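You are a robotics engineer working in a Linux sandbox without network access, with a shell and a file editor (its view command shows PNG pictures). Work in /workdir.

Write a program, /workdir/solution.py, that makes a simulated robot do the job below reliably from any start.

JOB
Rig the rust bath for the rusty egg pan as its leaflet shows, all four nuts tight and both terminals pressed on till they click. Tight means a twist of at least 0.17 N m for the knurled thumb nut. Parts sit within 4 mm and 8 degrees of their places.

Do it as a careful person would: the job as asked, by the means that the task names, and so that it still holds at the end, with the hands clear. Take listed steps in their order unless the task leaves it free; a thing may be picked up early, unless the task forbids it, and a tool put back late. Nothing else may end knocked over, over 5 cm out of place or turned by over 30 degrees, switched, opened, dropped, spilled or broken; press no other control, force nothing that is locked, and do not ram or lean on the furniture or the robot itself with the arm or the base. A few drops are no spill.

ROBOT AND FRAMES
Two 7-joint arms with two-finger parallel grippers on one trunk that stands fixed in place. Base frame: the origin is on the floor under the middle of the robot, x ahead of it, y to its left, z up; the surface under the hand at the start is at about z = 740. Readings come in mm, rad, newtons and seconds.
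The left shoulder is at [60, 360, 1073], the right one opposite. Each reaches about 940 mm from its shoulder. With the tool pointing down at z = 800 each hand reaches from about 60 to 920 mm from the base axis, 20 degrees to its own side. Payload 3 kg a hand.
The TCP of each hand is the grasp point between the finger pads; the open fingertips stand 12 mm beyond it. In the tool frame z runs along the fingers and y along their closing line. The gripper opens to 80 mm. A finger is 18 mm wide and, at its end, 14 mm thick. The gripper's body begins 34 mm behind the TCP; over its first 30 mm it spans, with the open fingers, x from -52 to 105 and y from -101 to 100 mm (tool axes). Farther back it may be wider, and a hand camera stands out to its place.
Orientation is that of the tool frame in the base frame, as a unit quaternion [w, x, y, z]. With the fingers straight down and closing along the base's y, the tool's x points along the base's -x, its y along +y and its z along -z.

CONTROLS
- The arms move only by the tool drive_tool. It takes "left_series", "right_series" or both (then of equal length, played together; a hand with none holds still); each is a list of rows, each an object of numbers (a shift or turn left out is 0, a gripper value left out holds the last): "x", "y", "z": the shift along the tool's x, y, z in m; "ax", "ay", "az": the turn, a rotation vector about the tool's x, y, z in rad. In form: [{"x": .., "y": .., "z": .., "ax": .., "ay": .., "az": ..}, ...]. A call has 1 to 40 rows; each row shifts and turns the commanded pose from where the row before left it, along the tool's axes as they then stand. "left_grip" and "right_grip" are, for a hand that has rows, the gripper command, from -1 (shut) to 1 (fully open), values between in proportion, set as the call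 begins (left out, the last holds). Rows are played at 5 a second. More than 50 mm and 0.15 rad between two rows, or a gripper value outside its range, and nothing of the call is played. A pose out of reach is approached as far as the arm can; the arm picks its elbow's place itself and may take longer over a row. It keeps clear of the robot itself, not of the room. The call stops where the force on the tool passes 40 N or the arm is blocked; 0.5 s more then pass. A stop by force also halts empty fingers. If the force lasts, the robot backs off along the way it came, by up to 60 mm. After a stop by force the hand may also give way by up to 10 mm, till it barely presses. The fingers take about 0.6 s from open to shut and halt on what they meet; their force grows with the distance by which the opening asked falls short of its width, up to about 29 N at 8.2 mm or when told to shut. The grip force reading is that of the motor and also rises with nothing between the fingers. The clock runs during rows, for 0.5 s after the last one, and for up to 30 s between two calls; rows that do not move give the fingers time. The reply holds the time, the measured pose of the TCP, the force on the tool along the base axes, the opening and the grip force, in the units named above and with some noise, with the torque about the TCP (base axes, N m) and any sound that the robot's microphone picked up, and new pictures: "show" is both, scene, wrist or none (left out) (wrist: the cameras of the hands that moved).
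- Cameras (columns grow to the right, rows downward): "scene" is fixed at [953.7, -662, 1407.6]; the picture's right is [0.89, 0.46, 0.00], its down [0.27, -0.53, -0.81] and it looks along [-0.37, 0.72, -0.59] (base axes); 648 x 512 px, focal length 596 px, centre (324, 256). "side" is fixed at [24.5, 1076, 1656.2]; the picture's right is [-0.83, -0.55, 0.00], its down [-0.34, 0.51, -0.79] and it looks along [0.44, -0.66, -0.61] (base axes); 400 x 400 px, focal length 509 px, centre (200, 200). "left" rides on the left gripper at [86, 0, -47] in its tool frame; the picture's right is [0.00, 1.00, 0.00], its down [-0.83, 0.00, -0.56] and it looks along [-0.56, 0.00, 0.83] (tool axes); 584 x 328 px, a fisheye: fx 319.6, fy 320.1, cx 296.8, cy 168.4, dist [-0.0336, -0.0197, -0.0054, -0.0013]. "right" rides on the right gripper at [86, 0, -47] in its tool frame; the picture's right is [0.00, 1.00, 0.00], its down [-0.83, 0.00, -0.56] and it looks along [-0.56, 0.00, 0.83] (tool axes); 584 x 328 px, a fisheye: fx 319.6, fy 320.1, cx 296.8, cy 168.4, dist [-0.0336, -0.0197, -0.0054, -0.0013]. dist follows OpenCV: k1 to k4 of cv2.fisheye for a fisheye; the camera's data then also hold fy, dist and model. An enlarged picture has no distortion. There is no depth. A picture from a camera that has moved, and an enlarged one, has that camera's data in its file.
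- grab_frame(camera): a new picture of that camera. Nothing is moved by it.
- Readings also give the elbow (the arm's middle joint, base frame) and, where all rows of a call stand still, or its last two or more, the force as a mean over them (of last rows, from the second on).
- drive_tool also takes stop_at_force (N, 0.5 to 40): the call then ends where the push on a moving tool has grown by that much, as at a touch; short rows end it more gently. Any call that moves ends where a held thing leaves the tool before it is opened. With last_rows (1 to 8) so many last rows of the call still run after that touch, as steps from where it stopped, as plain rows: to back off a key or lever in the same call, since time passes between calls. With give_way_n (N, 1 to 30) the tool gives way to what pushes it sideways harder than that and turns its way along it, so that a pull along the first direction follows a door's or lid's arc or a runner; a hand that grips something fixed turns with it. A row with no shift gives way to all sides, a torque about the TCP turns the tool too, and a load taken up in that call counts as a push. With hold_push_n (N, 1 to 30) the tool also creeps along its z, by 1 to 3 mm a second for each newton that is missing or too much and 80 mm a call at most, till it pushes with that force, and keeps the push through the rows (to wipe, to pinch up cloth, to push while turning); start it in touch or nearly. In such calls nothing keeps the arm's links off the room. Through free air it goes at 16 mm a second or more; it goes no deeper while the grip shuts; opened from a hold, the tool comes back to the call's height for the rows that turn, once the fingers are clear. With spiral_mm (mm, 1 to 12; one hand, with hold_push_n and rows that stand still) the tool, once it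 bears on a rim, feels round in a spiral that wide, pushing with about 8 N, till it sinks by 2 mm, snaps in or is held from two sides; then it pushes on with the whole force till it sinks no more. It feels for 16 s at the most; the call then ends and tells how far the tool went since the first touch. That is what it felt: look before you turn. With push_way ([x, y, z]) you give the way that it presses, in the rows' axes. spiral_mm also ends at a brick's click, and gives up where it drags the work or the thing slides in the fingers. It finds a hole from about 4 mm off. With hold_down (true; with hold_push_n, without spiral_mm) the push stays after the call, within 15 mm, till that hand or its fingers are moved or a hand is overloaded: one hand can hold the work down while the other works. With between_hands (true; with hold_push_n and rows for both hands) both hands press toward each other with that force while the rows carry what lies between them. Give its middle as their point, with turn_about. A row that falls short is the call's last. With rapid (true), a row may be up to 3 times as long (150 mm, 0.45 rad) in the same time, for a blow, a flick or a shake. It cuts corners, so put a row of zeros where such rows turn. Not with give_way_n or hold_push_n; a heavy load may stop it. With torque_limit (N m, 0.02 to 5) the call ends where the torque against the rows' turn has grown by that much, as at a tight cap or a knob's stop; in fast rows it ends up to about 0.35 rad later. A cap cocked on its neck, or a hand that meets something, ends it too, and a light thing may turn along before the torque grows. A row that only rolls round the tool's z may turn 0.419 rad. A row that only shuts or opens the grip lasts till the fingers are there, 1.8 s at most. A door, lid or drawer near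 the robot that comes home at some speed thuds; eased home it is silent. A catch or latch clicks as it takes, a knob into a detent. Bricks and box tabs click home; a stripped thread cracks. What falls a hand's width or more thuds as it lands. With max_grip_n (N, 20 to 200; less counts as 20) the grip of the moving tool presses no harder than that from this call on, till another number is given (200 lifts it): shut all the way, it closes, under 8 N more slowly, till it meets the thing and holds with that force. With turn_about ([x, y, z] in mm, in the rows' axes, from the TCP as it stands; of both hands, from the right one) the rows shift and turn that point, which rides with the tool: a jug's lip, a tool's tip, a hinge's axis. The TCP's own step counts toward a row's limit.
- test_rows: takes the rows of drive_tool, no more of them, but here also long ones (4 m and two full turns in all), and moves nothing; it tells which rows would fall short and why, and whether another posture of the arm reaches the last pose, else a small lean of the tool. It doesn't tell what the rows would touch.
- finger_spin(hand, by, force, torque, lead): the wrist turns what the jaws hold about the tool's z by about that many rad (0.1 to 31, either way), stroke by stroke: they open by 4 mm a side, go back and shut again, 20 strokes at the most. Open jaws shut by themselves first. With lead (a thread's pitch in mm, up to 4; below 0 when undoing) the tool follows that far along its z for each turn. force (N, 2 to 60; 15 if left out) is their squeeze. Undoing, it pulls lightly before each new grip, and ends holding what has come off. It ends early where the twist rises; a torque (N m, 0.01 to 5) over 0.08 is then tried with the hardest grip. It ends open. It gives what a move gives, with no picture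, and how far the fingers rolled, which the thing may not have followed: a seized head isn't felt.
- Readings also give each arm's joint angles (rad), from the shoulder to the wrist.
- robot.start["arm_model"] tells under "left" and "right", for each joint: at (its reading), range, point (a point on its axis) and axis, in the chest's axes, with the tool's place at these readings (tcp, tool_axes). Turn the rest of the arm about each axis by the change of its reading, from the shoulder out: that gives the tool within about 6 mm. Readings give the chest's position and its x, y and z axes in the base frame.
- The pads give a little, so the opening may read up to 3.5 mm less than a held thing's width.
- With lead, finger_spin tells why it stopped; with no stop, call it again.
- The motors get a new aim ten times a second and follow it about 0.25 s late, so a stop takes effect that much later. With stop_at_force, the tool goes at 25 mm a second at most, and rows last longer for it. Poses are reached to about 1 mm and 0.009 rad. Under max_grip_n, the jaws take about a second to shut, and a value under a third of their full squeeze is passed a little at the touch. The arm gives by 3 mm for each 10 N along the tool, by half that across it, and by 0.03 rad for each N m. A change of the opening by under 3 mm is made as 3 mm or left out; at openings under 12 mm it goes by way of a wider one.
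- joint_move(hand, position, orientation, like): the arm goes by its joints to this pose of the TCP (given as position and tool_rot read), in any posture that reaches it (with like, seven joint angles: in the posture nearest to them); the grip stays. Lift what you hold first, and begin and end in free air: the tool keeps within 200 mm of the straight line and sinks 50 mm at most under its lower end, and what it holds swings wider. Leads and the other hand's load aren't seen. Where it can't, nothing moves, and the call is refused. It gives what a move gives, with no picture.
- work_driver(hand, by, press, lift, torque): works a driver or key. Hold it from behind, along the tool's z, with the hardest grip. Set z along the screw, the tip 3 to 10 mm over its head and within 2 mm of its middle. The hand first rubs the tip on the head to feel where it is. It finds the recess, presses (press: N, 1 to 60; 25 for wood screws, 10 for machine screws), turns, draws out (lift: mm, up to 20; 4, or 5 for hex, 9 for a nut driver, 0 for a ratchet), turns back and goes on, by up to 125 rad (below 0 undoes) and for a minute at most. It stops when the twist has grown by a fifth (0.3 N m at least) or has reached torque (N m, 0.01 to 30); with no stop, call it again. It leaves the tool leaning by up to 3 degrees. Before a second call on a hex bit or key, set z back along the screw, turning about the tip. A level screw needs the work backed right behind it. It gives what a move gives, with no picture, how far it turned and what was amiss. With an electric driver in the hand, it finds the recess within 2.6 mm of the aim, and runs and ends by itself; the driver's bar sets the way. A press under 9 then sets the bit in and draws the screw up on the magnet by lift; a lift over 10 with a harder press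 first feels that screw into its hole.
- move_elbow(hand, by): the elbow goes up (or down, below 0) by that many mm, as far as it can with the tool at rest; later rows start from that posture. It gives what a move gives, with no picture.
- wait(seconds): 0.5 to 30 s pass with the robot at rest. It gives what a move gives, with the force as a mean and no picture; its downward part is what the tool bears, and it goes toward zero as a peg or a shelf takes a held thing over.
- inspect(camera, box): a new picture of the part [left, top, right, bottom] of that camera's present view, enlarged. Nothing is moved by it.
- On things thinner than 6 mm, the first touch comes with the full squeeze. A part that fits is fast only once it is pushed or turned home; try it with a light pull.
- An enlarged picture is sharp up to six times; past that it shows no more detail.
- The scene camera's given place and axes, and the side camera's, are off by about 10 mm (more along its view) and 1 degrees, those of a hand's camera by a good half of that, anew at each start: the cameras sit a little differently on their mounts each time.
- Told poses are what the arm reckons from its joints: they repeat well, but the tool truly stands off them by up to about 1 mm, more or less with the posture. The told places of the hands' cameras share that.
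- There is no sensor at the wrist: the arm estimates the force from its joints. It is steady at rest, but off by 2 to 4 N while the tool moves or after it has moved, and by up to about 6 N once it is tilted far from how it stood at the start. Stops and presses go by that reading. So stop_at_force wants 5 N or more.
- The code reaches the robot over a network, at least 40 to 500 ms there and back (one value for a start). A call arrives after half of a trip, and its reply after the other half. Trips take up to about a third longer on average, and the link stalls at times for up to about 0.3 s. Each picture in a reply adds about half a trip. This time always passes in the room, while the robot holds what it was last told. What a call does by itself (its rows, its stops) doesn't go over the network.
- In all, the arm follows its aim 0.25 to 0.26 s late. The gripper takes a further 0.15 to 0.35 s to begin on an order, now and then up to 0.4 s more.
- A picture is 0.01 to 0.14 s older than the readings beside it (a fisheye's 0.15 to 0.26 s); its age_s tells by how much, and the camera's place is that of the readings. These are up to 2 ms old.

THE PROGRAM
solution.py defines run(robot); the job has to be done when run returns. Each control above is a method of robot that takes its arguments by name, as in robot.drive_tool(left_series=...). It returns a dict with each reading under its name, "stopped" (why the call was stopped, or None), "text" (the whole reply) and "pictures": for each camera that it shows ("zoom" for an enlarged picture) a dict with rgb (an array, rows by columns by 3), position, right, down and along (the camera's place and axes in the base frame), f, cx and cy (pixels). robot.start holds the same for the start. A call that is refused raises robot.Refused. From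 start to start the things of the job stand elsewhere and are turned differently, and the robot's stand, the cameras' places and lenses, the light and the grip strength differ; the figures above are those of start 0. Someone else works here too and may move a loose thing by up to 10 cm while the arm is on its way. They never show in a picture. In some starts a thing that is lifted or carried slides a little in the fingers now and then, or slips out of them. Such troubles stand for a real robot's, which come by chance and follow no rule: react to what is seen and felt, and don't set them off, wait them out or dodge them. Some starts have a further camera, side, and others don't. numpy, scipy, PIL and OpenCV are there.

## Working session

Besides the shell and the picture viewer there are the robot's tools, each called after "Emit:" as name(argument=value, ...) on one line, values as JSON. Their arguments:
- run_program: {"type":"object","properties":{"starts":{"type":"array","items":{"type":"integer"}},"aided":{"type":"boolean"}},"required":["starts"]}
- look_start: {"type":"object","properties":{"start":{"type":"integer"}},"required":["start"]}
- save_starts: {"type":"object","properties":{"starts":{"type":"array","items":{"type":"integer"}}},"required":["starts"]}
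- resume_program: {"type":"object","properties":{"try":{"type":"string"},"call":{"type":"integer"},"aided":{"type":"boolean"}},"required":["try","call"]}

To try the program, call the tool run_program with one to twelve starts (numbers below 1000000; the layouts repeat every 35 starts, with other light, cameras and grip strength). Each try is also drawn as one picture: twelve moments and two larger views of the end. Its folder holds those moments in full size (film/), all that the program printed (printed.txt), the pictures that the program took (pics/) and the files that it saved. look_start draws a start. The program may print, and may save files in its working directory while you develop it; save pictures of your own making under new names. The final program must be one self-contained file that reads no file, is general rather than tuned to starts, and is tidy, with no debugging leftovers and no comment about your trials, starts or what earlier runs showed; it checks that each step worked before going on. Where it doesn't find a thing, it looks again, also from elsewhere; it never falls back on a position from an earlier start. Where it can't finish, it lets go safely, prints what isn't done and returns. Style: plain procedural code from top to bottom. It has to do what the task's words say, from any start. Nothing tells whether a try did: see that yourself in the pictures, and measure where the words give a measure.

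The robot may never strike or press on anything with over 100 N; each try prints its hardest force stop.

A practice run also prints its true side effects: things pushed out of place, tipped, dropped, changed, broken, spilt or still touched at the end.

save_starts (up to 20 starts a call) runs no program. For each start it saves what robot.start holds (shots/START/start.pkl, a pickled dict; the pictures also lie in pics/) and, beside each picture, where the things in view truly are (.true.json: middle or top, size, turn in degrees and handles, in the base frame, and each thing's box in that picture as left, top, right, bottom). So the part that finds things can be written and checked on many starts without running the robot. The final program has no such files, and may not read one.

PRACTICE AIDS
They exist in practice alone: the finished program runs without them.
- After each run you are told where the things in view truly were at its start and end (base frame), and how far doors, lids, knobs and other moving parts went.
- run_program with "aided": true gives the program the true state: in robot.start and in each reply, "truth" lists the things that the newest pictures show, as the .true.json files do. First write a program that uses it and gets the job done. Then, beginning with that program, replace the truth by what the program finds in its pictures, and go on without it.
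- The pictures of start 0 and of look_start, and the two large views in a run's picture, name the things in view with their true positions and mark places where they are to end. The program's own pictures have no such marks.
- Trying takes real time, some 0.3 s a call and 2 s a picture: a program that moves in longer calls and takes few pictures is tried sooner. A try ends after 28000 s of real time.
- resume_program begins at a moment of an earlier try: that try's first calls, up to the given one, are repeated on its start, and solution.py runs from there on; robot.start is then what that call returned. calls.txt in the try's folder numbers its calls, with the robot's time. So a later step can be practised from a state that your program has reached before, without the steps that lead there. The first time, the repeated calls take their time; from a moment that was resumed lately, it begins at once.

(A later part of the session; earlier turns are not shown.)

```bash
cd /workdir && cat src/20_vision* src/25_world* src/30_motion*
```

```text
# ---------------------------------------------------------------- cameras

def make_view(picture, hand=None):
    """A picture with its camera. A hand's picture is put into the tank's frame by that hand's calibration."""
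    told = frame(picture['position'])
    told[:3, :3] = Rotation.from_matrix(np.column_stack([picture['right'], picture['down'], picture['along']])).as_matrix()
    view = {key: picture[key] for key in ('rgb', 'f', 'cx', 'cy', 'fy', 'dist') if key in picture}
    view['smooth'] = cv2.GaussianBlur(np.sqrt(picture['rgb'].astype(np.float32) / 255 + 0.01), (0, 0), 1.0)
    view.update(told=told, pose=told, blockers=[])
    if hand:
        view.update(told_tool=told_pose(hand), tint=TINT.get(hand))
        view['pose'] = inv(BASE[hand]) @ camera_pose(view, MOUNT[hand])
        view['blockers'] = [solid for either in BASE for solid in hand_shape(either, either != hand)['solids']]
    return view


def camera_pose(view, mount):
    return view['told_tool'] @ mount @ inv(view['told_tool']) @ view['told']


def project(view, points):
    local = (np.asarray(points, float) - view['pose'][:3, 3]) @ view['pose'][:3, :3]
    if 'dist' in view:
        radius = np.hypot(local[..., 0], local[..., 1]) + 1e-9
        angle = np.arctan2(radius, local[..., 2])
        scale = np.where(angle < 1.2, angle * np.polyval([*view['dist'][::-1], 1], angle ** 2), 1e3) / radius
    else:
        scale = 1 / np.maximum(local[..., 2], 1e-3)
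    return np.stack([view['cx'] - 0.5 + view['f'] * scale * local[..., 0],
                     view['cy'] - 0.5 + view.get('fy', view['f']) * scale * local[..., 1]], -1)


def rays(view, pixels):
    flat = (np.asarray(pixels, float) + 0.5 - [view['cx'], view['cy']]) / view['f']
    return unit(np.concatenate([flat, np.ones_like(flat[..., :1])], -1) @ view['pose'][:3, :3].T)


def on_level(view, pixels, z):
    way, eye = rays(view, pixels), view['pose'][:3, 3]
    return eye + way * ((z - eye[2]) / way[..., 2])[..., None]


def in_picture(view, pixels, margin=0.0):
    size = np.array(view['rgb'].shape[1::-1])
    return ((pixels >= margin) & (pixels <= size - 1 - margin)).all(-1)


def sample(image, pixels):
    grid = np.asarray(pixels, np.float32)
    return cv2.remap(image, grid[..., 0], grid[..., 1], cv2.INTER_LINEAR, borderMode=cv2.BORDER_REPLICATE)


def blueness(view):
    colour = view['smooth']
    return 3 * (colour[..., 2] - colour[..., 0]) / colour.sum(2)


def darkness(view):
    return -0.3 * np.log(view['smooth'].mean(2))


# ---------------------------------------------------------------- fitting shapes to pictures

def visible_edges(view, shape, pose):
    """The shape's edge points in view, in its own frame; only its outline where the view has a cue."""
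    eye = apply(inv(pose), view['pose'][:3, 3])
    edges = shape['edges']
    facing = np.einsum('nk,nfk->nf', eye - edges[:, 0], edges[:, 2:]) > 0
    found = [edges[facing.sum(1) == 1 if 'cue' in view else facing.any(1)]]
    for at, half, is_round in shape['solids']:
        local = apply(inv(at), eye)
        if is_round and len(edges) and norm(local[:2]) > 1.05 * half[0]:
            for sign in SIGNS:
                angle = math.atan2(local[1], local[0]) + sign * math.acos(half[0] / norm(local[:2]))
                out = at[:3, :3] @ [math.cos(angle), math.sin(angle), 0]
                middle, length = at[:3, 3] + half[0] * out, half[2] * at[:3, 2]
                found.append(straight_edge(middle - length, middle + length, out, out))
    edges = np.concatenate(found)
    edges = edges[~hidden(edges[:, 0] + 0.1 * (edges[:, 2] + edges[:, 3]), eye, shape['solids'], -0.05)]
    places = apply(pose, edges[:, 0])
    return edges[in_picture(view, project(view, places), 4) & ~hidden(places, view['pose'][:3, 3], view['blockers'], 0.5)]


def search_edges(view, edges, pose, reach):
    """For each edge point the sharpest change of colour within `reach` mm across it."""
    places = apply(pose, edges[:, 0])
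    pixels = project(view, places)
    along = unit(project(view, apply(pose, edges[:, 0] + 0.1 * edges[:, 1])) - pixels)
    outward = project(view, apply(pose, edges[:, 0] + 0.1 * (edges[:, 2] + edges[:, 3]))) - pixels
    across = along[:, ::-1] * [1, -1]
    across[(across * outward).sum(1) < 0] *= -1
    scale = view['f'] / norm(places - view['pose'][:3, 3], axis=1)
    stride = np.maximum(1.0, scale / 6)
    span = np.maximum(reach * scale / stride, 2.0)[:, None]
    steps = np.arange(-int(span.max()) - 3, int(span.max()) + 4)
    grid = pixels[:, None] + steps[None, :, None] * (across * stride[:, None])[:, None]
    profile = sum(sample(view.get('cue', view['smooth']), grid + k * along[:, None]) for k in (-2, 0, 2)) / 3
    change = (profile[:, 2:] - profile[:, :-2]) / 2
    strength = np.maximum(-change, 0) if 'cue' in view else norm(change, axis=2)
    before, here, after, steps = strength[:, :-2], strength[:, 1:-1], strength[:, 2:], steps[2:-2]
    score = here * (here >= after) * (here > before) * (1 - 0.6 * (steps / span) ** 2) * (np.abs(steps) <= span + 0.5)
    best = np.arange(len(edges)), score.argmax(1)
    bend = np.minimum(before[best] - 2 * here[best] + after[best], -1e-9)
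    offset = (steps[best[1]] + np.clip(0.5 * (before[best] - after[best]) / bend, -0.5, 0.5)) * stride
    return pixels + offset[:, None] * across, across, scale, np.clip((score[best] - 0.004) / 0.015, 0, 1)


def fit_edges(scene, spread, reaches):
    """Adjusts the parameters of scene(x) -> [(view, shape, pose)] till the shapes' edges lie on the pictures' edges.

    `spread` tells how far each parameter is expected to be from zero, `reaches` the search width in mm, round by
    round. Gives the parameters and the share of the edges in view that was found.
    """
    spread = np.array(spread, float)
    basis = np.diag(spread)[spread > 0]
    x = np.zeros(len(basis))
    for reach in reaches:
        entries = scene(x @ basis)
        models = [visible_edges(*entry) for entry in entries]
        if sum(len(edges) for edges in models) < 12:
            return x @ basis, 0.0
        found = [search_edges(view, edges, pose, reach) for (view, _, pose), edges in zip(entries, models) if len(edges)]
        spots, across, scale, weight = (np.concatenate(column) for column in zip(*found))

        def misses(y):
            pixels = [project(view, apply(pose, edges[:, 0])) for (view, _, pose), edges in zip(scene(y @ basis), models)]
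            return ((np.concatenate(pixels) - spots) * across).sum(1) / scale

        miss = misses(x)
        slope = np.column_stack([(misses(x + 0.01 * nudge) - miss) * 100 for nudge in np.eye(len(x))])
        step = np.zeros(len(x))
        for softness in (0.6, 0.4, 0.25, 0.15, 0.15):
            noise = max(softness * reach, 0.12)
            trust = weight / (1 + ((miss + slope @ step) / noise) ** 2) ** 2 / (3 * noise) ** 2
            step = -np.linalg.solve(slope.T @ (slope * trust[:, None]) + np.eye(len(x)), slope.T @ (trust * miss) + x)
        x = x + step
    close = np.abs(miss + slope @ step) < np.maximum(0.4, 0.8 / scale)
    return x @ basis, float((np.minimum(2 * weight, 1) * close).mean())


def fit_pose(views, shape, guess, spread, reaches, pivot=None):
    """The shape's pose and the quality of the fit. `spread` holds three shifts and three turns along the pivot's axes."""
    pivot = guess if pivot is None else pivot
    rest = inv(pivot) @ guess
    x, quality = fit_edges(lambda x: [(view, shape, pivot @ frame(x[:3], x[3:]) @ rest) for view in views], spread, reaches)
    return pivot @ frame(x[:3], x[3:]) @ rest, quality


def outline_contrast(view, shape, poses, gap):
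    """For each pose of a convex shape: how much of its outline has the view's cue inside but not outside."""
    edges, turns, places = shape['edges'][::len(shape['edges']) // 90 + 1], poses[:, :3, :3], poses[:, None, :3, 3]
    points = np.einsum('pij,nj->pni', turns, edges[:, 0]) + places
    normals = np.einsum('pij,nfj->pnfi', turns, edges[:, 2:])
    outline = (np.einsum('pni,pnfi->pnf', view['pose'][:3, 3] - points, normals) > 0).sum(2) == 1
    inner, outer = (project(view, points + sign * gap * normals.sum(2)) for sign in (-1, 1))
    contrast = np.clip((sample(view['cue'], inner) - sample(view['cue'], outer)) / 0.15, -1, 1)
    seen = outline & in_picture(view, outer)
    return (contrast * seen).sum(1) / (0.8 * seen.sum(1) + 0.2 * outline.sum(1) + 1)
# ---------------------------------------------------------------- what stands on the table

TABLE = -12.0
TABLE_EDGE = -140
MAP_CORNER = np.array([-500, -800])
BOARD = block((-115, 240), (-415, 415), (TABLE, 0))
RACKS = joined(
    block((15, 55), (-374.5, -160), (0, 30)),
    block((123, 157), (-275, -175), (0, 50)),
    *[mere_bulk(block((133, 222), (s * 68, s * 85), (0, 28))) for s in SIGNS],
    *[mere_bulk(block((-102, 148), around(6, 275 + s * 40), (0, 14))) for s in SIGNS])
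CLUTTER = joined(
    block((-108, 184), (-790, -445), (TABLE, 18)),
    rod(40, (TABLE, 73), 240, -449),
    block((212, 490), (-790, -490), (TABLE, 130)),
    block((300, 490), (-490, -367), (TABLE, 20)),
    block((251, 490), (-342, -47), (TABLE, 27)),
    block((320, 490), (-330, -40), (TABLE, 55)),
    block((-110, 490), (437, 790), (TABLE, 40)),
    block((235, 490), (445, 790), (TABLE, 90)),
    block((266, 490), (-15, 420), (TABLE, 15)),
    *[block((280 + 20 * k, 490), (-10, 420), (TABLE, 40 + 40 * k)) for k in range(8)])
POST_TOP = shift(140, -335, 72)
ROOMY_SPOTS = [(-50, -230, 0), (-50, -300, 0), (35, -267.5, 30), (35, -322.5, 30), (-50, -365, 0)]


def lay_out_kit():
    """Lists the parts in the leaflet's order.

    A part waits at `pose`, belongs at `seat`, which `base` carries, and comes clear of it `entry` mm higher up.
    It is seated in the grip `hold`, `width` wide. If it lies so that this grip is not to be had, it is taken
    at one of its `pinches` (height, axis, width) and set upright at its `stand`, where it may `sway` about x
    and y. `turns` counts its like sides.
    """
    def add(name, shape, seat, pose=None, **facts):
        PARTS[name] = dict(shape=shape, seat=seat, pose=pose, hand=None, done=False, base=None, small=pose is None,
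                           taker='right', stand=POST_TOP if pose is None else pose, sway=(0.002, 0.002), turns=1, pinches=[])
        PARTS[name].update(facts)

    for name, shape in (('tank', joined(TANK, mere_bulk(TANK_FITTINGS))), ('racks', RACKS), ('clutter', mere_bulk(CLUTTER))):
        add(name, shape, np.eye(4), np.eye(4), done=True)
    add('post', POST, POST_TOP, POST_TOP, done=True)
    add('pan', PAN, shift(z=17), shift(140, -225, 3), colour='rust', entry=58, sway=(0.03, 0.03), hold=downward((0, 0, 164)), width=16.6)
    for k, (x, seat) in enumerate(((148, -33), (203, 33)), 1):
        add(f'screen {k}', SCREEN, shift(seat, 0, 14), shift(x), colour='grey', entry=114, sway=(0.002, 0.03), taker='left', turns=2,
            hold=downward((0, 45, 118), -90), width=3)
    for k, (x, y) in enumerate(CORNERS, 1):
        add(f'anode {k}', ANODE, shift(x, y, 14), shift(35, -130 - 55 * k), colour='grey', entry=114, sway=(0.03, 0.03), turns=4,
            hold=downward((0, 0, 126)), width=14)
    add('bridge', BRIDGE, shift(z=RIM), shift(127, 275, 14), colour='rust', entry=76, taker='left',
        hold=downward((0, -45, 16), -90), width=32)
    add('thermometer', THERMOMETER, shift(0, -59.5, 64), colour='grey', entry=74, base='bridge', turns=36, stand=POST_TOP @ shift(z=-68),
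        hold=downward((0, 0, 83)), width=24, pinches=[(74.5, 'y', 24), (15, 'y', 3.6), (50, 'y', 3.6)])
    link = dict(colour='rust', entry=21, taker='left', turns=2, hold=downward((0, 24, 7.5), -90, 15), width=16)
    for k, (x, y) in enumerate(((-80, 90), (-32, -90)), 1):
        add(f'short link {k}', SHORT_LINK, shift(0, y, 146) @ spin('z', 90), shift(x, 275, 14), **link)
    add('long link', LONG_LINK, shift(58, 0, 149), shift(16, 275, 14), **link)
    add('terminal link', TERMINAL_LINK, shift(-58, 0, 149), shift(64, 275, 14), **link)
    for k, (x, y) in enumerate(CORNERS, 1):
        add(f'nut {k}', NUT, shift(x, y, 152), colour='brass', entry=15, base=f'anode {k}', turns=36,
            hold=downward((0, 0, 16)), width=25.5, pinches=[(10.5, 'y', 25.5), (8, 'z', 16)])
    add('black cap', BLACK_CAP, shift(z=174), colour='black', entry=21, base='pan', turns=2,
        hold=downward((0, 0, 18), 90), width=16.2, pinches=[(12, 'x', 16.2), (12, 'y', 25.6), (11, 'z', 22)])
    add('red cap', RED_CAP, shift(-58, 0, 154.5), colour='red', entry=19, base='terminal link', turns=36,
        hold=downward((0, 0, 18)), width=19, pinches=[(12, 'y', 19), (11, 'z', 22)])


def pose_of(name):
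    part = PARTS[name]
    return tool(part['hand']) @ part['grip'] if part['hand'] else part['pose']


def on_tank(pose):
    return PARTS['tank']['pose'] @ pose


def solids_of(names):
    return [solid for name in names if pose_of(name) is not None for solid in moved(PARTS[name]['shape'], pose_of(name))['solids']]


def among(view, *left_out):
    """The view with all that may hide the named parts."""
    return dict(view, blockers=view['blockers'] + solids_of(name for name in PARTS if name not in left_out))


def height_map(*left_out):
    """How high things stand, mm by mm, without the named parts and those in the hands."""
    lying = solids_of(name for name, part in PARTS.items() if name not in left_out and not part['hand'])
    heights = np.full((1600, 1000), TABLE, np.float32)
    heights[:, :TABLE_EDGE - 5 - MAP_CORNER[0]] = -100
    for points in sorted((skin([solid], solid[1].max() / 3) for solid in BOARD['solids'] + lying), key=lambda points: points[:, 2].max()):
        cv2.fillConvexPoly(heights, cv2.convexHull(np.rint(points[:, :2] - MAP_CORNER).astype(np.int32)), float(points[:, 2].max()))
    return heights


def swollen(heights, margin):
    return cv2.dilate(heights, cv2.getStructuringElement(cv2.MORPH_ELLIPSE, (2 * margin + 1,) * 2))


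def over(points, heights):
    """How high each point is over the map."""
    cells = np.clip(np.rint(points[..., :2] - MAP_CORNER).astype(int), 0, np.array(heights.shape[::-1]) - 1)
    return points[..., 2] - heights[cells[..., 1], cells[..., 0]]
# ---------------------------------------------------------------- moving and looking

def call(control, **arguments):
    reply = getattr(LINK['robot'], control)(**arguments)
    NOW.update({key: value for key, value in reply.items() if key != 'pictures'})
    return reply


def told_pose(hand):
    w, x, y, z = NOW[hand + '_tool_rot']
    return frame(NOW[hand + '_position'], Rotation.from_quat([x, y, z, w]).as_rotvec())


def tool(hand):
    return inv(BASE[hand]) @ told_pose(hand)


def aimed(hand):
    return inv(BASE[hand]) @ AIM[hand]


def width(hand):
    return NOW[hand + '_gripper_width']


def hand_shape(hand, whole=True):
    fingers = both_fingers(FINGER, width(hand))
    return moved(joined(fingers, PALM) if whole else fingers, tool(hand))


def poses_between(hand, start, goal, step):
    """The poses on the straight way, a row apart; the wrist turns the way round that stays within its range."""
    (lean0, yaw0), (lean1, yaw1) = lean_and_yaw(hand, start), lean_and_yaw(hand, goal)
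    angle = norm(lean1 - lean0) + math.radians(abs(yaw1 - yaw0))
    count = max(1, math.ceil(max(norm(goal[:3, 3] - start[:3, 3]) / step, angle / min(0.14, step / 100))))
    return [frame((1 - t) * start[:3, 3] + t * goal[:3, 3], (1 - t) * lean0 + t * lean1) @ downward(yaw=(1 - t) * yaw0 + t * yaw1)
            for t in np.arange(1, count + 1) / count]


def rows_for(start, poses):
    steps = [inv(a) @ b for a, b in zip([start] + poses, poses)]
    return [dict(zip(('x', 'y', 'z', 'ax', 'ay', 'az'), map(float, [*step[:3, 3] / 1000, *turn_of(step)]))) for step in steps]


def path_through(hand, goals, step):
    """The base-frame poses of the rows that lead through the goals, with a row of rest at each."""
    poses = [AIM[hand]]
    for goal in goals:
        poses += poses_between(hand, poses[-1], BASE[hand] @ goal, step)
        poses.append(poses[-1])
    return poses[1:]


def move(hand, *goals, step=45.0, opening=None, **options):
    """Drives through the goals. Gives True where nothing stopped the hand."""
    if opening is not None:
        options[hand + '_grip'] = float(np.clip(opening / 40 - 1, -1, 1))
    poses = path_through(hand, goals, step)
    for first in range(0, len(poses), 40):
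        batch = poses[first:first + 40]
        reply = call('drive_tool', **{hand + '_series': rows_for(AIM[hand], batch)}, **options)
        AIM[hand] = told_pose(hand)
        miss = inv(batch[-1]) @ AIM[hand]
        if reply['stopped'] or norm(miss[:3, 3]) > 12:
            return False
        # The motors' aims are coarse: a small miss says little about the commanded pose.
        AIM[hand] = AIM[hand] @ inv(frame(np.clip(0.75 * miss[:3, 3], -0.55, 0.55), np.clip(0.75 * turn_of(miss), -0.005, 0.005)))
    return True


def must_move(hand, *goals, **options):
    if not move(hand, *goals, **options):
        raise Trouble(f'the {hand} hand was stopped on its way')


def set_opening(hand, opening):
    call('drive_tool', **{hand + '_series': [{'z': 0.0}], hand + '_grip': float(np.clip(opening / 40 - 1, -1, 1))})


def reachable(hand, *goals):
    poses = [AIM[hand]]
    for goal in goals:
        poses += poses_between(hand, poses[-1], BASE[hand] @ goal, 150)[2::3] + [BASE[hand] @ goal]
    try:
        return 'every row is in reach' in call('test_rows', **{hand + '_series': rows_for(poses[0], poses[1:])})['text']
    except LINK['robot'].Refused:
        return False


def at_height(pose, z):
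    return shift(z=z - pose[2, 3]) @ pose


def route(hand, start, goal, opening=80):
    """The way to the goal: up till the hand and its load clear everything on the way, across and down."""
    load = [solid for part in PARTS.values() if part['hand'] == hand for solid in moved(part['shape'], part['grip'])['solids']]
    points = skin(both_fingers(FINGER, opening)['solids'] + PALM['solids'] + load, 12)
    heights = np.maximum(swollen(height_map(), 18), 85) + 18
    level = max(pose[2, 3] - over(apply(pose, points), heights).min() for pose in [start] + poses_between(hand, start, goal, 20))
    return [at_height(pose, level) for pose in (start, goal) if pose[2, 3] < level - 1] + [goal]


def travel(hand, goal, opening=None):
    """Goes to the goal, slowly and ready to stop where the hand comes down near something."""
    points = apply(goal, skin(both_fingers(FINGER, opening or width(hand))['solids'] + PALM['solids'], 10))
    wary = 6 - over(points, swollen(height_map(), 9)).min()
    must_move(hand, *route(hand, aimed(hand), shift(z=max(wary, 0)) @ goal), opening=opening)
    if wary > 0:
        must_move(hand, goal, step=6, stop_at_force=12)


def approach(hand, goal, opening=None):
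    """Goes as near to a viewpoint as the arm can."""
    move(hand, *route(hand, aimed(hand), goal), opening=opening)


def park(hand):
    goal = inv(BASE[hand]) @ downward((400, SIDE[hand] * 580, 1100))
    if norm(aimed(hand)[:3, 3] - goal[:3, 3]) > 20:
        travel(hand, goal)


def viewpoint(point, distance, yaw, pitch):
    """The tool pose that has the point in the middle of the hand camera's picture."""
    return downward(point, yaw, pitch) @ inv(frame(apply(TOLD_CAMERA, (0, 0, distance))))


def look(hand, point=None, size=0.0):
    """An enlarged picture of that hand's camera: `size` mm round the point, or else the widest square."""
    half, middle = 164, np.array([297, 164])
    if point is not None:
        camera = dict(LINK['lens'][hand], pose=tool(hand) @ MOUNT[hand] @ TOLD_CAMERA)
        half = int(np.clip(camera['f'] * math.atan2(size / 2, norm(point - camera['pose'][:3, 3])), 40, 164))
        middle = np.clip(project(camera, point), half, [584 - half, 328 - half]).astype(int)
    box = [int(v) for v in (*(middle - half), *(middle + half))]
    return make_view(call('inspect', camera=hand, box=box)['pictures']['zoom'], hand)
```

```bash
cd /workdir && cat src/40_* src/45_* src/50_*
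```

```text
# ---------------------------------------------------------------- finding the tank and calibrating the hands on it

def likeliest_tank(views, poses, gap):
    scores = sum(outline_contrast(dict(view, cue=blueness(view)), TANK_BODY, np.array(poses), gap) for view in views)
    return [poses[i] for i in np.argsort(-scores)]


def tank_candidates(pictures):
    """Places in the base frame where the pictures show something like the blue tank, the likeliest first."""
    grid = [shift(x, y, 752) for x in range(250, 800, 12) for y in range(-350, 450, 12)]
    found = []
    for pose in likeliest_tank([make_view(picture) for picture in pictures.values()], grid, 10)[:400]:
        if all(norm(pose[:3, 3] - other[:3, 3]) > 70 for other in found):
            found.append(pose)
    return found[:3]


def finger_mount(views):
    """The camera's mount as far as the open finger pads tell it."""
    offsets = np.array([shift(*xyz) for xyz in itertools.product(np.arange(-16, 16, 1.5), repeat=3)])
    scores = sum(outline_contrast(dict(view, cue=darkness(view), pose=view['told']), both_fingers(PAD, 80),
                                  view['told_tool'] @ offsets, 1.0) for view in views)
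    return inv(offsets[scores.argmax()])


def nearby_tank(views, base, mount):
    grid = [base @ shift(x, y) @ spin('z', turn) for x in range(-48, 49, 6) for y in range(-48, 49, 6) for turn in range(-21, 22, 3)]
    return likeliest_tank([dict(view, pose=camera_pose(view, mount)) for view in views], grid, 4)[0]


def fit_tank(views, base, mount, rough):
    """Fits the tank's frame and the camera's mount together to the tank and the finger pads in the views."""
    pads = both_fingers(PAD, 80)
    darks = [dict(view, cue=darkness(view), blockers=[]) for view in views]
    views = [dict(view, blockers=moved(both_fingers(FINGER, 80), view['told_tool'])['solids']) for view in views]
    views = [dict(view, cue=blueness(view)) for view in views] if rough else views

    def unpack(x):
        return base @ frame(x[:3], (0, 0, x[3])), mount @ frame(x[4:7], x[7:])

    def scene(x):
        tank, camera = unpack(x)
        return ([(dict(view, pose=camera_pose(view, camera)), TANK_RIM if rough else TANK, tank) for view in views]
                + [(dict(view, pose=camera_pose(view, camera)), pads, view['told_tool']) for view in darks] * 3)

    x, quality = fit_edges(scene, [10, 10, 3, 0.05, 3, 3, 3, 0.012, 0.012, 0.012], (10, 7, 5, 3, 2) if rough else (2, 1.5, 1, 1))
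    return (*unpack(x), quality)


def board_tint(hand, views):
    points = np.array([[x, y, 0.0] for x in range(-110, 240, 8) for y in range(-250, 250, 8)])
    colours = []
    for view in views:
        view = dict(view, pose=inv(BASE[hand]) @ camera_pose(view, MOUNT[hand]))
        pixels = project(view, points)
        seen = in_picture(view, pixels) & ~hidden(points, view['pose'][:3, 3], solids_of(PARTS), 15)
        colours.append(sample(view['smooth'], pixels[None])[0, seen])
    return 2 * np.log(np.median(np.concatenate(colours), axis=0))


def calibrate(hand):
    """Looks at the tank from four sides. Gives True where it was found; sets that hand's frame, mount and tint."""
    views = []
    for yaw, pitch in ((0, -30), (-50, 0), (40, -5), (120, -5)):
        approach(hand, viewpoint((0, 0, 103), 265, -SIDE[hand] * yaw, pitch), opening=80)
        views.append(look(hand))
        if len(views) == 1:
            BASE[hand] = nearby_tank(views, BASE[hand], np.eye(4))
    mount = finger_mount(views)
    base, mount, _ = fit_tank(views, nearby_tank(views, BASE[hand], mount), mount, True)
    base, mount, quality = fit_tank(views, base, mount, False)
    if quality > 0.55:
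        BASE[hand], MOUNT[hand] = base, mount
        TINT[hand] = board_tint(hand, views)
    return quality > 0.55


def find_tank(robot):
    LINK.update(robot=robot, lens={hand: make_view(robot.start['pictures'][hand]) for hand in OTHER})
    NOW.update({key: value for key, value in robot.start.items() if key != 'pictures'})
    AIM.update({hand: told_pose(hand) for hand in OTHER})
    pictures = robot.start['pictures']
    for _ in range(2):
        for candidate in tank_candidates(pictures):
            BASE.update(left=candidate, right=candidate)
            MOUNT.update(left=np.eye(4), right=np.eye(4))
            park('right')
            found = calibrate('left')
            park('left')
            BASE['right'] = BASE['left']
            if found and calibrate('right'):
                return
        pictures = {camera: call('grab_frame', camera=camera)['pictures'][camera] for camera in pictures}
    raise Trouble('the tank was not found')


def follow_tank(hand):
    """Looks whether the tank has been pushed. What is seated on it goes along."""
    old, views = PARTS['tank']['pose'], []
    for yaw, pitch in ((30, -20), (100, -10)):
        approach(hand, old @ viewpoint((0, 0, 80), 400, -SIDE[hand] * yaw, pitch))
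        views.append(among(look(hand), 'tank'))
    grid = [old @ shift(x, y) @ spin('z', turn) for x in range(-96, 97, 8) for y in range(-96, 97, 8) for turn in range(-16, 17, 4)]
    fits = []
    for guess in [old] + likeliest_tank(views, grid, 5)[:3]:
        guess, _ = fit_pose([dict(view, cue=blueness(view)) for view in views], joined(TANK_BODY, TANK_FOOT), guess,
                            (5, 5, 0, 0, 0, 0.04), (10, 7, 5, 3, 2))
        fits.append(fit_pose(views, TANK, guess, (2, 2, 0, 0, 0, 0.02), (4, 3, 2, 1.5, 1, 1)))
    new, quality = max(fits, key=lambda fit: fit[1])
    if quality > 0.45 and apart(TANK, old, new) > 1.5:
        for name, part in PARTS.items():
            if part['done'] and name not in ('racks', 'clutter', 'post'):
                part['pose'] = new @ inv(old) @ part['pose']
# ---------------------------------------------------------------- finding parts in pictures

def ramp(values, low, high):
    return np.clip((values - low) / (high - low), 0, 1)


def colour_of(view, colour):
    """How much each pixel has that colour, judged against the colour of the board."""
    red, green, blue = np.moveaxis(2 * np.log(view['smooth']) - view['tint'], 2, 0)
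    glare = ramp(view['smooth'][..., :2].min(2), 0.88, 0.93) * ramp(green - red, 0.12, 0.18)
    grey = ramp(blue - red, 0.2, 0.4)
    if colour == 'brass':
        return np.maximum(ramp(green - blue, 0.2, 0.5) * ramp(red - green, 0.5, 0.3), glare)
    if colour == 'red':
        return ramp(red - green, 0.3, 0.55) * ramp(2 * green - red - blue, -0.35, -0.6)
    if colour == 'rust':
        return ramp(red - green, 0.2, 0.35)
    return grey * (ramp(green, -0.25, -0.5) if colour == 'black' else ramp(green, -2, -0.5))


def loose_parts():
    return [name for name, part in PARTS.items() if part['small'] and not part['done'] and not part['hand']]


def open_ground(view, name):
    """Which pixels show the table or the board, but for this part and the small ones."""
    size = view['rgb'].shape[0]
    pixels = np.stack(np.meshgrid(*[np.arange(1.5, size, 4)] * 2), -1)
    points = on_level(view, pixels, -2).reshape(-1, 3)
    free = ~hidden(points, view['pose'][:3, 3], among(view, name, *loose_parts())['blockers'], 2) & (points[:, 0] > TABLE_EDGE)
    return cv2.resize(free.reshape(pixels.shape[:2]).astype(np.float32), (size, size))


def heart_of(name):
    """The middle of the part's thickest piece, in its own frame."""
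    return max(PARTS[name]['shape']['solids'], key=lambda solid: solid[1].prod())[0][:3, 3]


def fit_part(name, views, guess, spread, reaches=(4, 3, 2, 1, 1), pivot=None):
    return fit_pose([among(view, name) for view in views], PARTS[name]['shape'], guess, spread, reaches, pivot)


def cue_for(view, name):
    """Where the view may show the part: by its colour, and in doubt before other things."""
    return np.minimum(colour_of(view, PARTS[name]['colour']), 0.6 + 0.4 * open_ground(view, name))


def overlap(name, views, cues, pose):
    """How well the part's silhouette and its colour cover each other in the views."""
    outlines = [skin([solid], solid[1].max() / 4) for solid in moved(PARTS[name]['shape'], pose)['solids']]
    shares = []
    for view, cue in zip(views, cues):
        mask = np.zeros(cue.shape, np.uint8)
        for points in outlines:
            cv2.fillConvexPoly(mask, cv2.convexHull(np.rint(project(view, points)).astype(np.int32)), 1)
        halo = int(12 * view['f'] / norm(pose[:3, 3] - view['pose'][:3, 3]))
        near = cv2.dilate(mask, np.ones((halo, halo), np.uint8)) - mask
        shares.append(cue[mask > 0].sum() / (mask.sum() + cue[near > 0].sum() + 1))
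    return np.mean(shares)


def resting_poses(name, place, ground):
    """The part on each of its sides and turned every way, with its heart over the place."""
    sides = [spin('x', angle) for angle in np.linspace(0, 180, 9)] + [spin('y', 90)] * (PARTS[name]['turns'] < 4)
    groups = []
    for side in sides:
        side = side @ frame(-heart_of(name))
        lift = place[2] - over(place, ground) - apply(side, skin(PARTS[name]['shape']['solids'], 4))[:, 2].min()
        groups += np.split(np.array([shift(*place[:2], lift) @ spin('z', yaw) @ side for yaw in range(0, 360, 3)]), 6)
    return np.array(groups)


def likely_poses(name, views, cues, place):
    """Distinct poses about the place in which the part rests on something and lies within its colour, the likeliest first."""
    random = np.random.default_rng(0)
    solids = [(at, np.maximum(half - 0.7, 0.3), is_round) for at, half, is_round in PARTS[name]['shape']['solids']]
    points = random.permutation(skin(solids, 4))[:130]
    ground = height_map(name, *loose_parts())

    def best_of(groups):
        placed = placed_at(groups.reshape(-1, 4, 4), points)
        gap = over(placed, ground)
        filled = np.mean([sample(cue, project(view, placed)).mean(1) for view, cue in zip(views, cues)], axis=0)
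        scores = filled - 0.02 * np.clip(gap.min(1) - 2, 0, 10) - 0.5 * ramp(-gap, 0, 4).mean(1)
        return groups[np.arange(len(groups)), scores.reshape(len(groups), -1).argmax(1)]

    poses = best_of(resting_poses(name, place, ground))
    for size in np.geomspace(6, 0.5, 10):
        steps = np.array([frame(step[:3], (0, 0, 0.05 * step[3])) for step in random.normal(size=(20, 4)) * np.linspace(0, size, 20)[:, None]])
        pivots = np.array([frame(apply(pose, heart_of(name))) for pose in poses])
        poses = best_of(pivots[:, None] @ steps @ (inv(pivots) @ poses)[:, None])
    distinct = []
    for pose in sorted(poses, key=lambda pose: -overlap(name, views, cues, pose) - 0.05 * lies_flat(pose)):
        if all(pose[:3, 2] @ other[:3, 2] < 0.95 for other in distinct):
            distinct.append(pose)
    return distinct


def lies_flat(pose):
    return not 0.07 < abs(pose[2, 2]) < 0.99


def dot_agreement(name, views, pose):
    """A cap has a brass dot on its top and none below: above zero where the views bear this pose out."""
    total = 0.0
    for view, (z, sign) in itertools.product(views if 'cap' in name else [], ((22, 1), (0, -1))):
        middle, eye = apply(pose, [[0, 0, z]]), view['pose'][:3, 3]
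        if sign * unit(eye - middle[0]) @ pose[:3, 2] > 0.25 and not hidden(middle, eye, among(view, name)['blockers'])[0]:
            spot = apply(pose, [[x, y, z] for x in range(-2, 3) for y in range(-2, 3)])
            total += sign * (np.sort(sample(colour_of(view, 'brass'), project(view, spot)[None]))[0, -4:].mean() - 0.3)
    return total


def refined(name, views, pose):
    """The part's pose by its edges, and the quality of the fit. A part that seems to lie nearly flat does lie flat."""
    pivot = frame(apply(pose, heart_of(name)))
    pose, quality = fit_part(name, views, pose, (2, 2, 1.5, 0.08, 0.08, 0.08), (4, 3, 2, 1.5, 1, 1), pivot)
    if not lies_flat(pose):
        return pose, quality
    axis, pivot = pose[:3, 2], frame(apply(pose, heart_of(name)))
    flat = unit(axis * ([0, 0, 1] if abs(axis[2]) > 0.5 else [1, 1, 0]))
    return fit_part(name, views, pivot @ frame(turn=swing(axis, flat)) @ inv(pivot) @ pose, (1, 1, 1, 0, 0, 0.04), (1.5, 1), pivot)


def search_pose(name, views, place):
    """The part's likeliest pose about the place, how well it covers its colour and how well its edges fit."""
    cues = [cue_for(view, name) for view in views]
    fits = [refined(name, views, seed) for seed in likely_poses(name, views, cues, place)[:8]]
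    fits = [(pose, overlap(name, views, cues, pose), quality) for pose, quality in fits]
    return max(fits, key=lambda fit: fit[1] + fit[2] + 0.3 * dot_agreement(name, views, fit[0]))


def blobs(view, name):
    """The places on the open ground that have the part's colour."""
    scale = view['f'] / view['pose'][2, 3]
    cue = cv2.GaussianBlur(colour_of(view, PARTS[name]['colour']) * open_ground(view, name), (0, 0), 5 * scale)
    found = []
    while cue.max() > 0.35 and len(found) < 8:
        pixel = cv2.minMaxLoc(cue)[3]
        cv2.circle(cue, pixel, int(22 * scale), 0, -1)
        found.append(on_level(view, pixel, 8))
    return found
# ---------------------------------------------------------------- choosing grips and places

GAP = 9.0
LET_GO_GAP = 6.0
CLOSING = {'x': [spin('z', 90)], 'y': [np.eye(4)], 'z': [spin('x', 90), spin('x', -90)]}
RANDOM = np.random.default_rng(0)


def turned(pose, count, rest=np.eye(4)):
    return np.array([pose @ spin('z', 360 * k / count) @ rest for k in range(count)])


def room_in(heights):
    """The height map widened by each of the margins that a hand wants."""
    return {margin: swollen(heights, margin) for margin in (2, 4, 5, 7, 8, 11)}


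def awkwardness(hand, poses, openings, room):
    """For each tool pose: how slanted the hand is and how near it comes to things; infinite where it can't be."""
    lean, roll = np.degrees(np.arccos(np.clip(-poses[:, 2, 2], -1, 1))), np.abs(poses[:, 2, 1])
    yaw = np.arctan2(-poses[:, 0, 1], poses[:, 1, 1]) + SIDE[hand] * math.radians(60)
    costs = (lean / 45) ** 2 + 4 * roll - 0.3 * np.cos(yaw) + RANDOM.uniform(0.3, 0.4, len(poses))
    costs[(lean > 92) | (roll > 0.25)] = np.inf
    fingers = [solid for size in openings for solid in both_fingers(FINGER, size)['solids']]
    for points, extra in ((skin(fingers, 6), 0), (skin(PALM['solids'], 13), 3)):
        for some in np.array_split(np.flatnonzero(np.isfinite(costs)), len(poses) // 500 + 1):
            placed = placed_at(poses[some], points)
            for margin, above, fine in ((2, 1, np.inf), (4, 1.8, 1.5), (8, 2.4, 0.6)):
                costs[some] += np.where(over(placed, room[margin + extra]).min(1) < above + extra, fine, 0)
    return costs


def first_reachable(hand, poses, costs, missed):
    """The index of the cheapest pose that the hand can get to, or None. Poses out of reach are noted in `missed`."""
    for index in np.argsort(costs)[:np.isfinite(costs).sum()]:
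        pose = poses[index]
        if any(norm(turn_of(inv(other) @ pose)) < 0.3 and norm(other[:3, 3] - pose[:3, 3]) < 25 for other in missed):
            continue
        park(OTHER[hand])
        if reachable(hand, *route(hand, aimed(hand), pose)):
            return index
        missed.append(pose)
    return None


def holds_of(name):
    """The ways to pinch the part, each with its width and a cost for being off the middle of the pads."""
    body = skin(PARTS[name]['shape']['solids'], 3)
    found = []
    for height, axis, size in PARTS[name]['pinches']:
        hand = joined(both_fingers(FINGER, size + 1), PALM)['solids']
        for closing, angle, back, side in itertools.product(CLOSING[axis], range(0, 360, 10), (0, 4, 7.5, 10), (0, -4, 4)):
            hold = shift(z=height) @ closing @ spin('y', angle) @ shift(side, 0, -back)
            if not inside(apply(inv(hold), body), hand).any():
                found.append((hold, size, (back / 8) ** 2 + (side / 4) ** 2))
    return found


def places_for(name):
    """Where the part may go next, from the seat to a mere roomy spot: its poses there and the holds that will do."""
    part = PARTS[name]
    yield turned(on_tank(part['seat']), part['turns']), [(part['hold'], part['width'], 0)], True
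    holds, body = holds_of(name), skin(part['shape']['solids'], 4)
    if apart(part['shape'], part['pose'], part['stand']) > 40 or tilt_of(part['pose']) > 10:
        yield turned(part['stand'], 36 if part['small'] else part['turns']), holds, False
    heights = swollen(height_map(name), 6)
    lying = [spin(axis, 90 * sign) for axis in ('y' if part['turns'] > 4 else 'yx') for sign in SIGNS]
    for sides, spot in itertools.product(([np.eye(4)], lying) if name != 'thermometer' else (lying,), ROOMY_SPOTS):
        sides = [side @ frame(-heart_of(name)) for side in sides]
        poses = np.concatenate([turned(frame(spot) @ shift(z=-apply(side, body)[:, 2].min()), 18, side) for side in sides])
        if norm(apply(part['pose'], heart_of(name)) - spot) > 40:
            yield poses[over(placed_at(poses, body), heights).min(1) > -0.5], holds, False


def costs_of(hand, poses, holds, room, gap=GAP):
    """The tool poses for each hold on each of the part's poses, and their awkwardness."""
    tools = poses[None] @ np.array([hold for hold, _, _ in holds])[:, None]
    sizes, costs = np.array([size for _, size, _ in holds]), np.zeros(tools.shape[:2])
    for size in set(sizes):
        costs[sizes == size] = awkwardness(hand, tools[sizes == size].reshape(-1, 4, 4), (size, size + gap), room).reshape(-1, len(poses))
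    return tools, costs


def hands_for(name):
    return PARTS[name]['taker'], OTHER[PARTS[name]['taker']]


def plan(name):
    """How the part is to be taken, if it can be: the hold, its width, the pose that it goes to and whether that is its seat."""
    part = PARTS[name]
    room, twins = room_in(height_map(name)), turned(part['pose'], part['turns'])
    known, missed = {}, {'left': [], 'right': []}
    for (targets, holds, is_seat), hand in ((place, hand) for place in places_for(name) for hand in hands_for(name)):
        if (hand, is_seat) not in known:
            known[hand, is_seat] = costs_of(hand, twins, holds, room)
        picks, pick_costs = known[hand, is_seat]
        usable = np.flatnonzero(np.isfinite(pick_costs.min(1)))
        if not len(usable) or not len(targets):
            continue
        puts, put_costs = costs_of(hand, targets, [holds[k] for k in usable], room, LET_GO_GAP - 1)
        totals = pick_costs.min(1)[usable] + put_costs.min(1) + [holds[k][2] for k in usable]
        for row in np.argsort(totals)[:np.isfinite(totals).sum()]:
            twin = first_reachable(hand, picks[usable[row]], pick_costs[usable[row]], missed[hand])
            target = None if twin is None else first_reachable(hand, puts[row], put_costs[row], missed[hand])
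            if target is not None:
                part.update(pose=twins[twin], taker=hand)
                return *holds[usable[row]][:2], targets[target], is_seat
    return None


def plan_drag(name):
    """A tool pose with the shut fingertips on the part's top, and a shift that takes the part to where it can be pinched."""
    part = PARTS[name]
    hand, pose, room = part['taker'], part['pose'], room_in(height_map(name))
    heart, body = apply(pose, heart_of(name)), apply(pose, skin(part['shape']['solids'], 3))
    touches = list(itertools.product(range(0, 360, 10), (0, 10, -10, 20, -20, 30, -30, -45), (0, 5, -5), (0, 7, -7)))
    poses = np.array([shift(*heart[:2], body[:, 2].max()) @ spin('z', yaw) @ downward((x, y, 0), 0, pitch) @ shift(-8 * np.sign(pitch), 0, -12)
                      for yaw, pitch, x, y in touches])
    extras = np.array([abs(pitch) / 20 + abs(x) / 4 + abs(y) / 14 for _, pitch, x, y in touches])
    costs = awkwardness(hand, poses, [2], room) + extras
    keep = np.argsort(costs)[:min(150, np.isfinite(costs).sum())]
    poses, extras = poses[keep], extras[keep]
    rolls = part['turns'] > 4 and tilt_of(pose) > 20
    ways = [sign * unit(pose[:3, 2] * [1, 1, 0]) for sign in SIGNS] if rolls else turned(np.eye(4), 12)[:, :3, 0]
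    holds = [hold for hold in holds_of(name) if hold[2] in ((7.5 / 8) ** 2, (10 / 8) ** 2)]
    ground, options = height_map(name), []
    for way in (length * direction for direction in ways for length in (15, 28, 42, 60)):
        stages = np.linspace(0.25, 1, 4)[:, None] * way
        underfoot = over(heart + 1.2 * stages, ground) - over(heart, ground)
        if over(body + stages[:, None], room[2]).min() < -3 or underfoot.max() > 3:
            continue
        costs = np.max([awkwardness(hand, frame(share * way) @ poses, [2], room) for share in (0, 0.5, 1)], axis=0) + extras
        after = costs_of(hand, frame(way) @ turned(pose, part['turns']), holds, room)[1].min() if np.isfinite(costs).any() else np.inf
        options += [(cost + after + norm(way) / 30, start, way) for cost, start in zip(costs, poses)]
    best = first_reachable(hand, [start for _, start, _ in options], np.array([cost for cost, _, _ in options]), [])
    if best is None:
        raise Trouble(f'the {hand} hand cannot get at the {name}')
    return options[best][1:]
```

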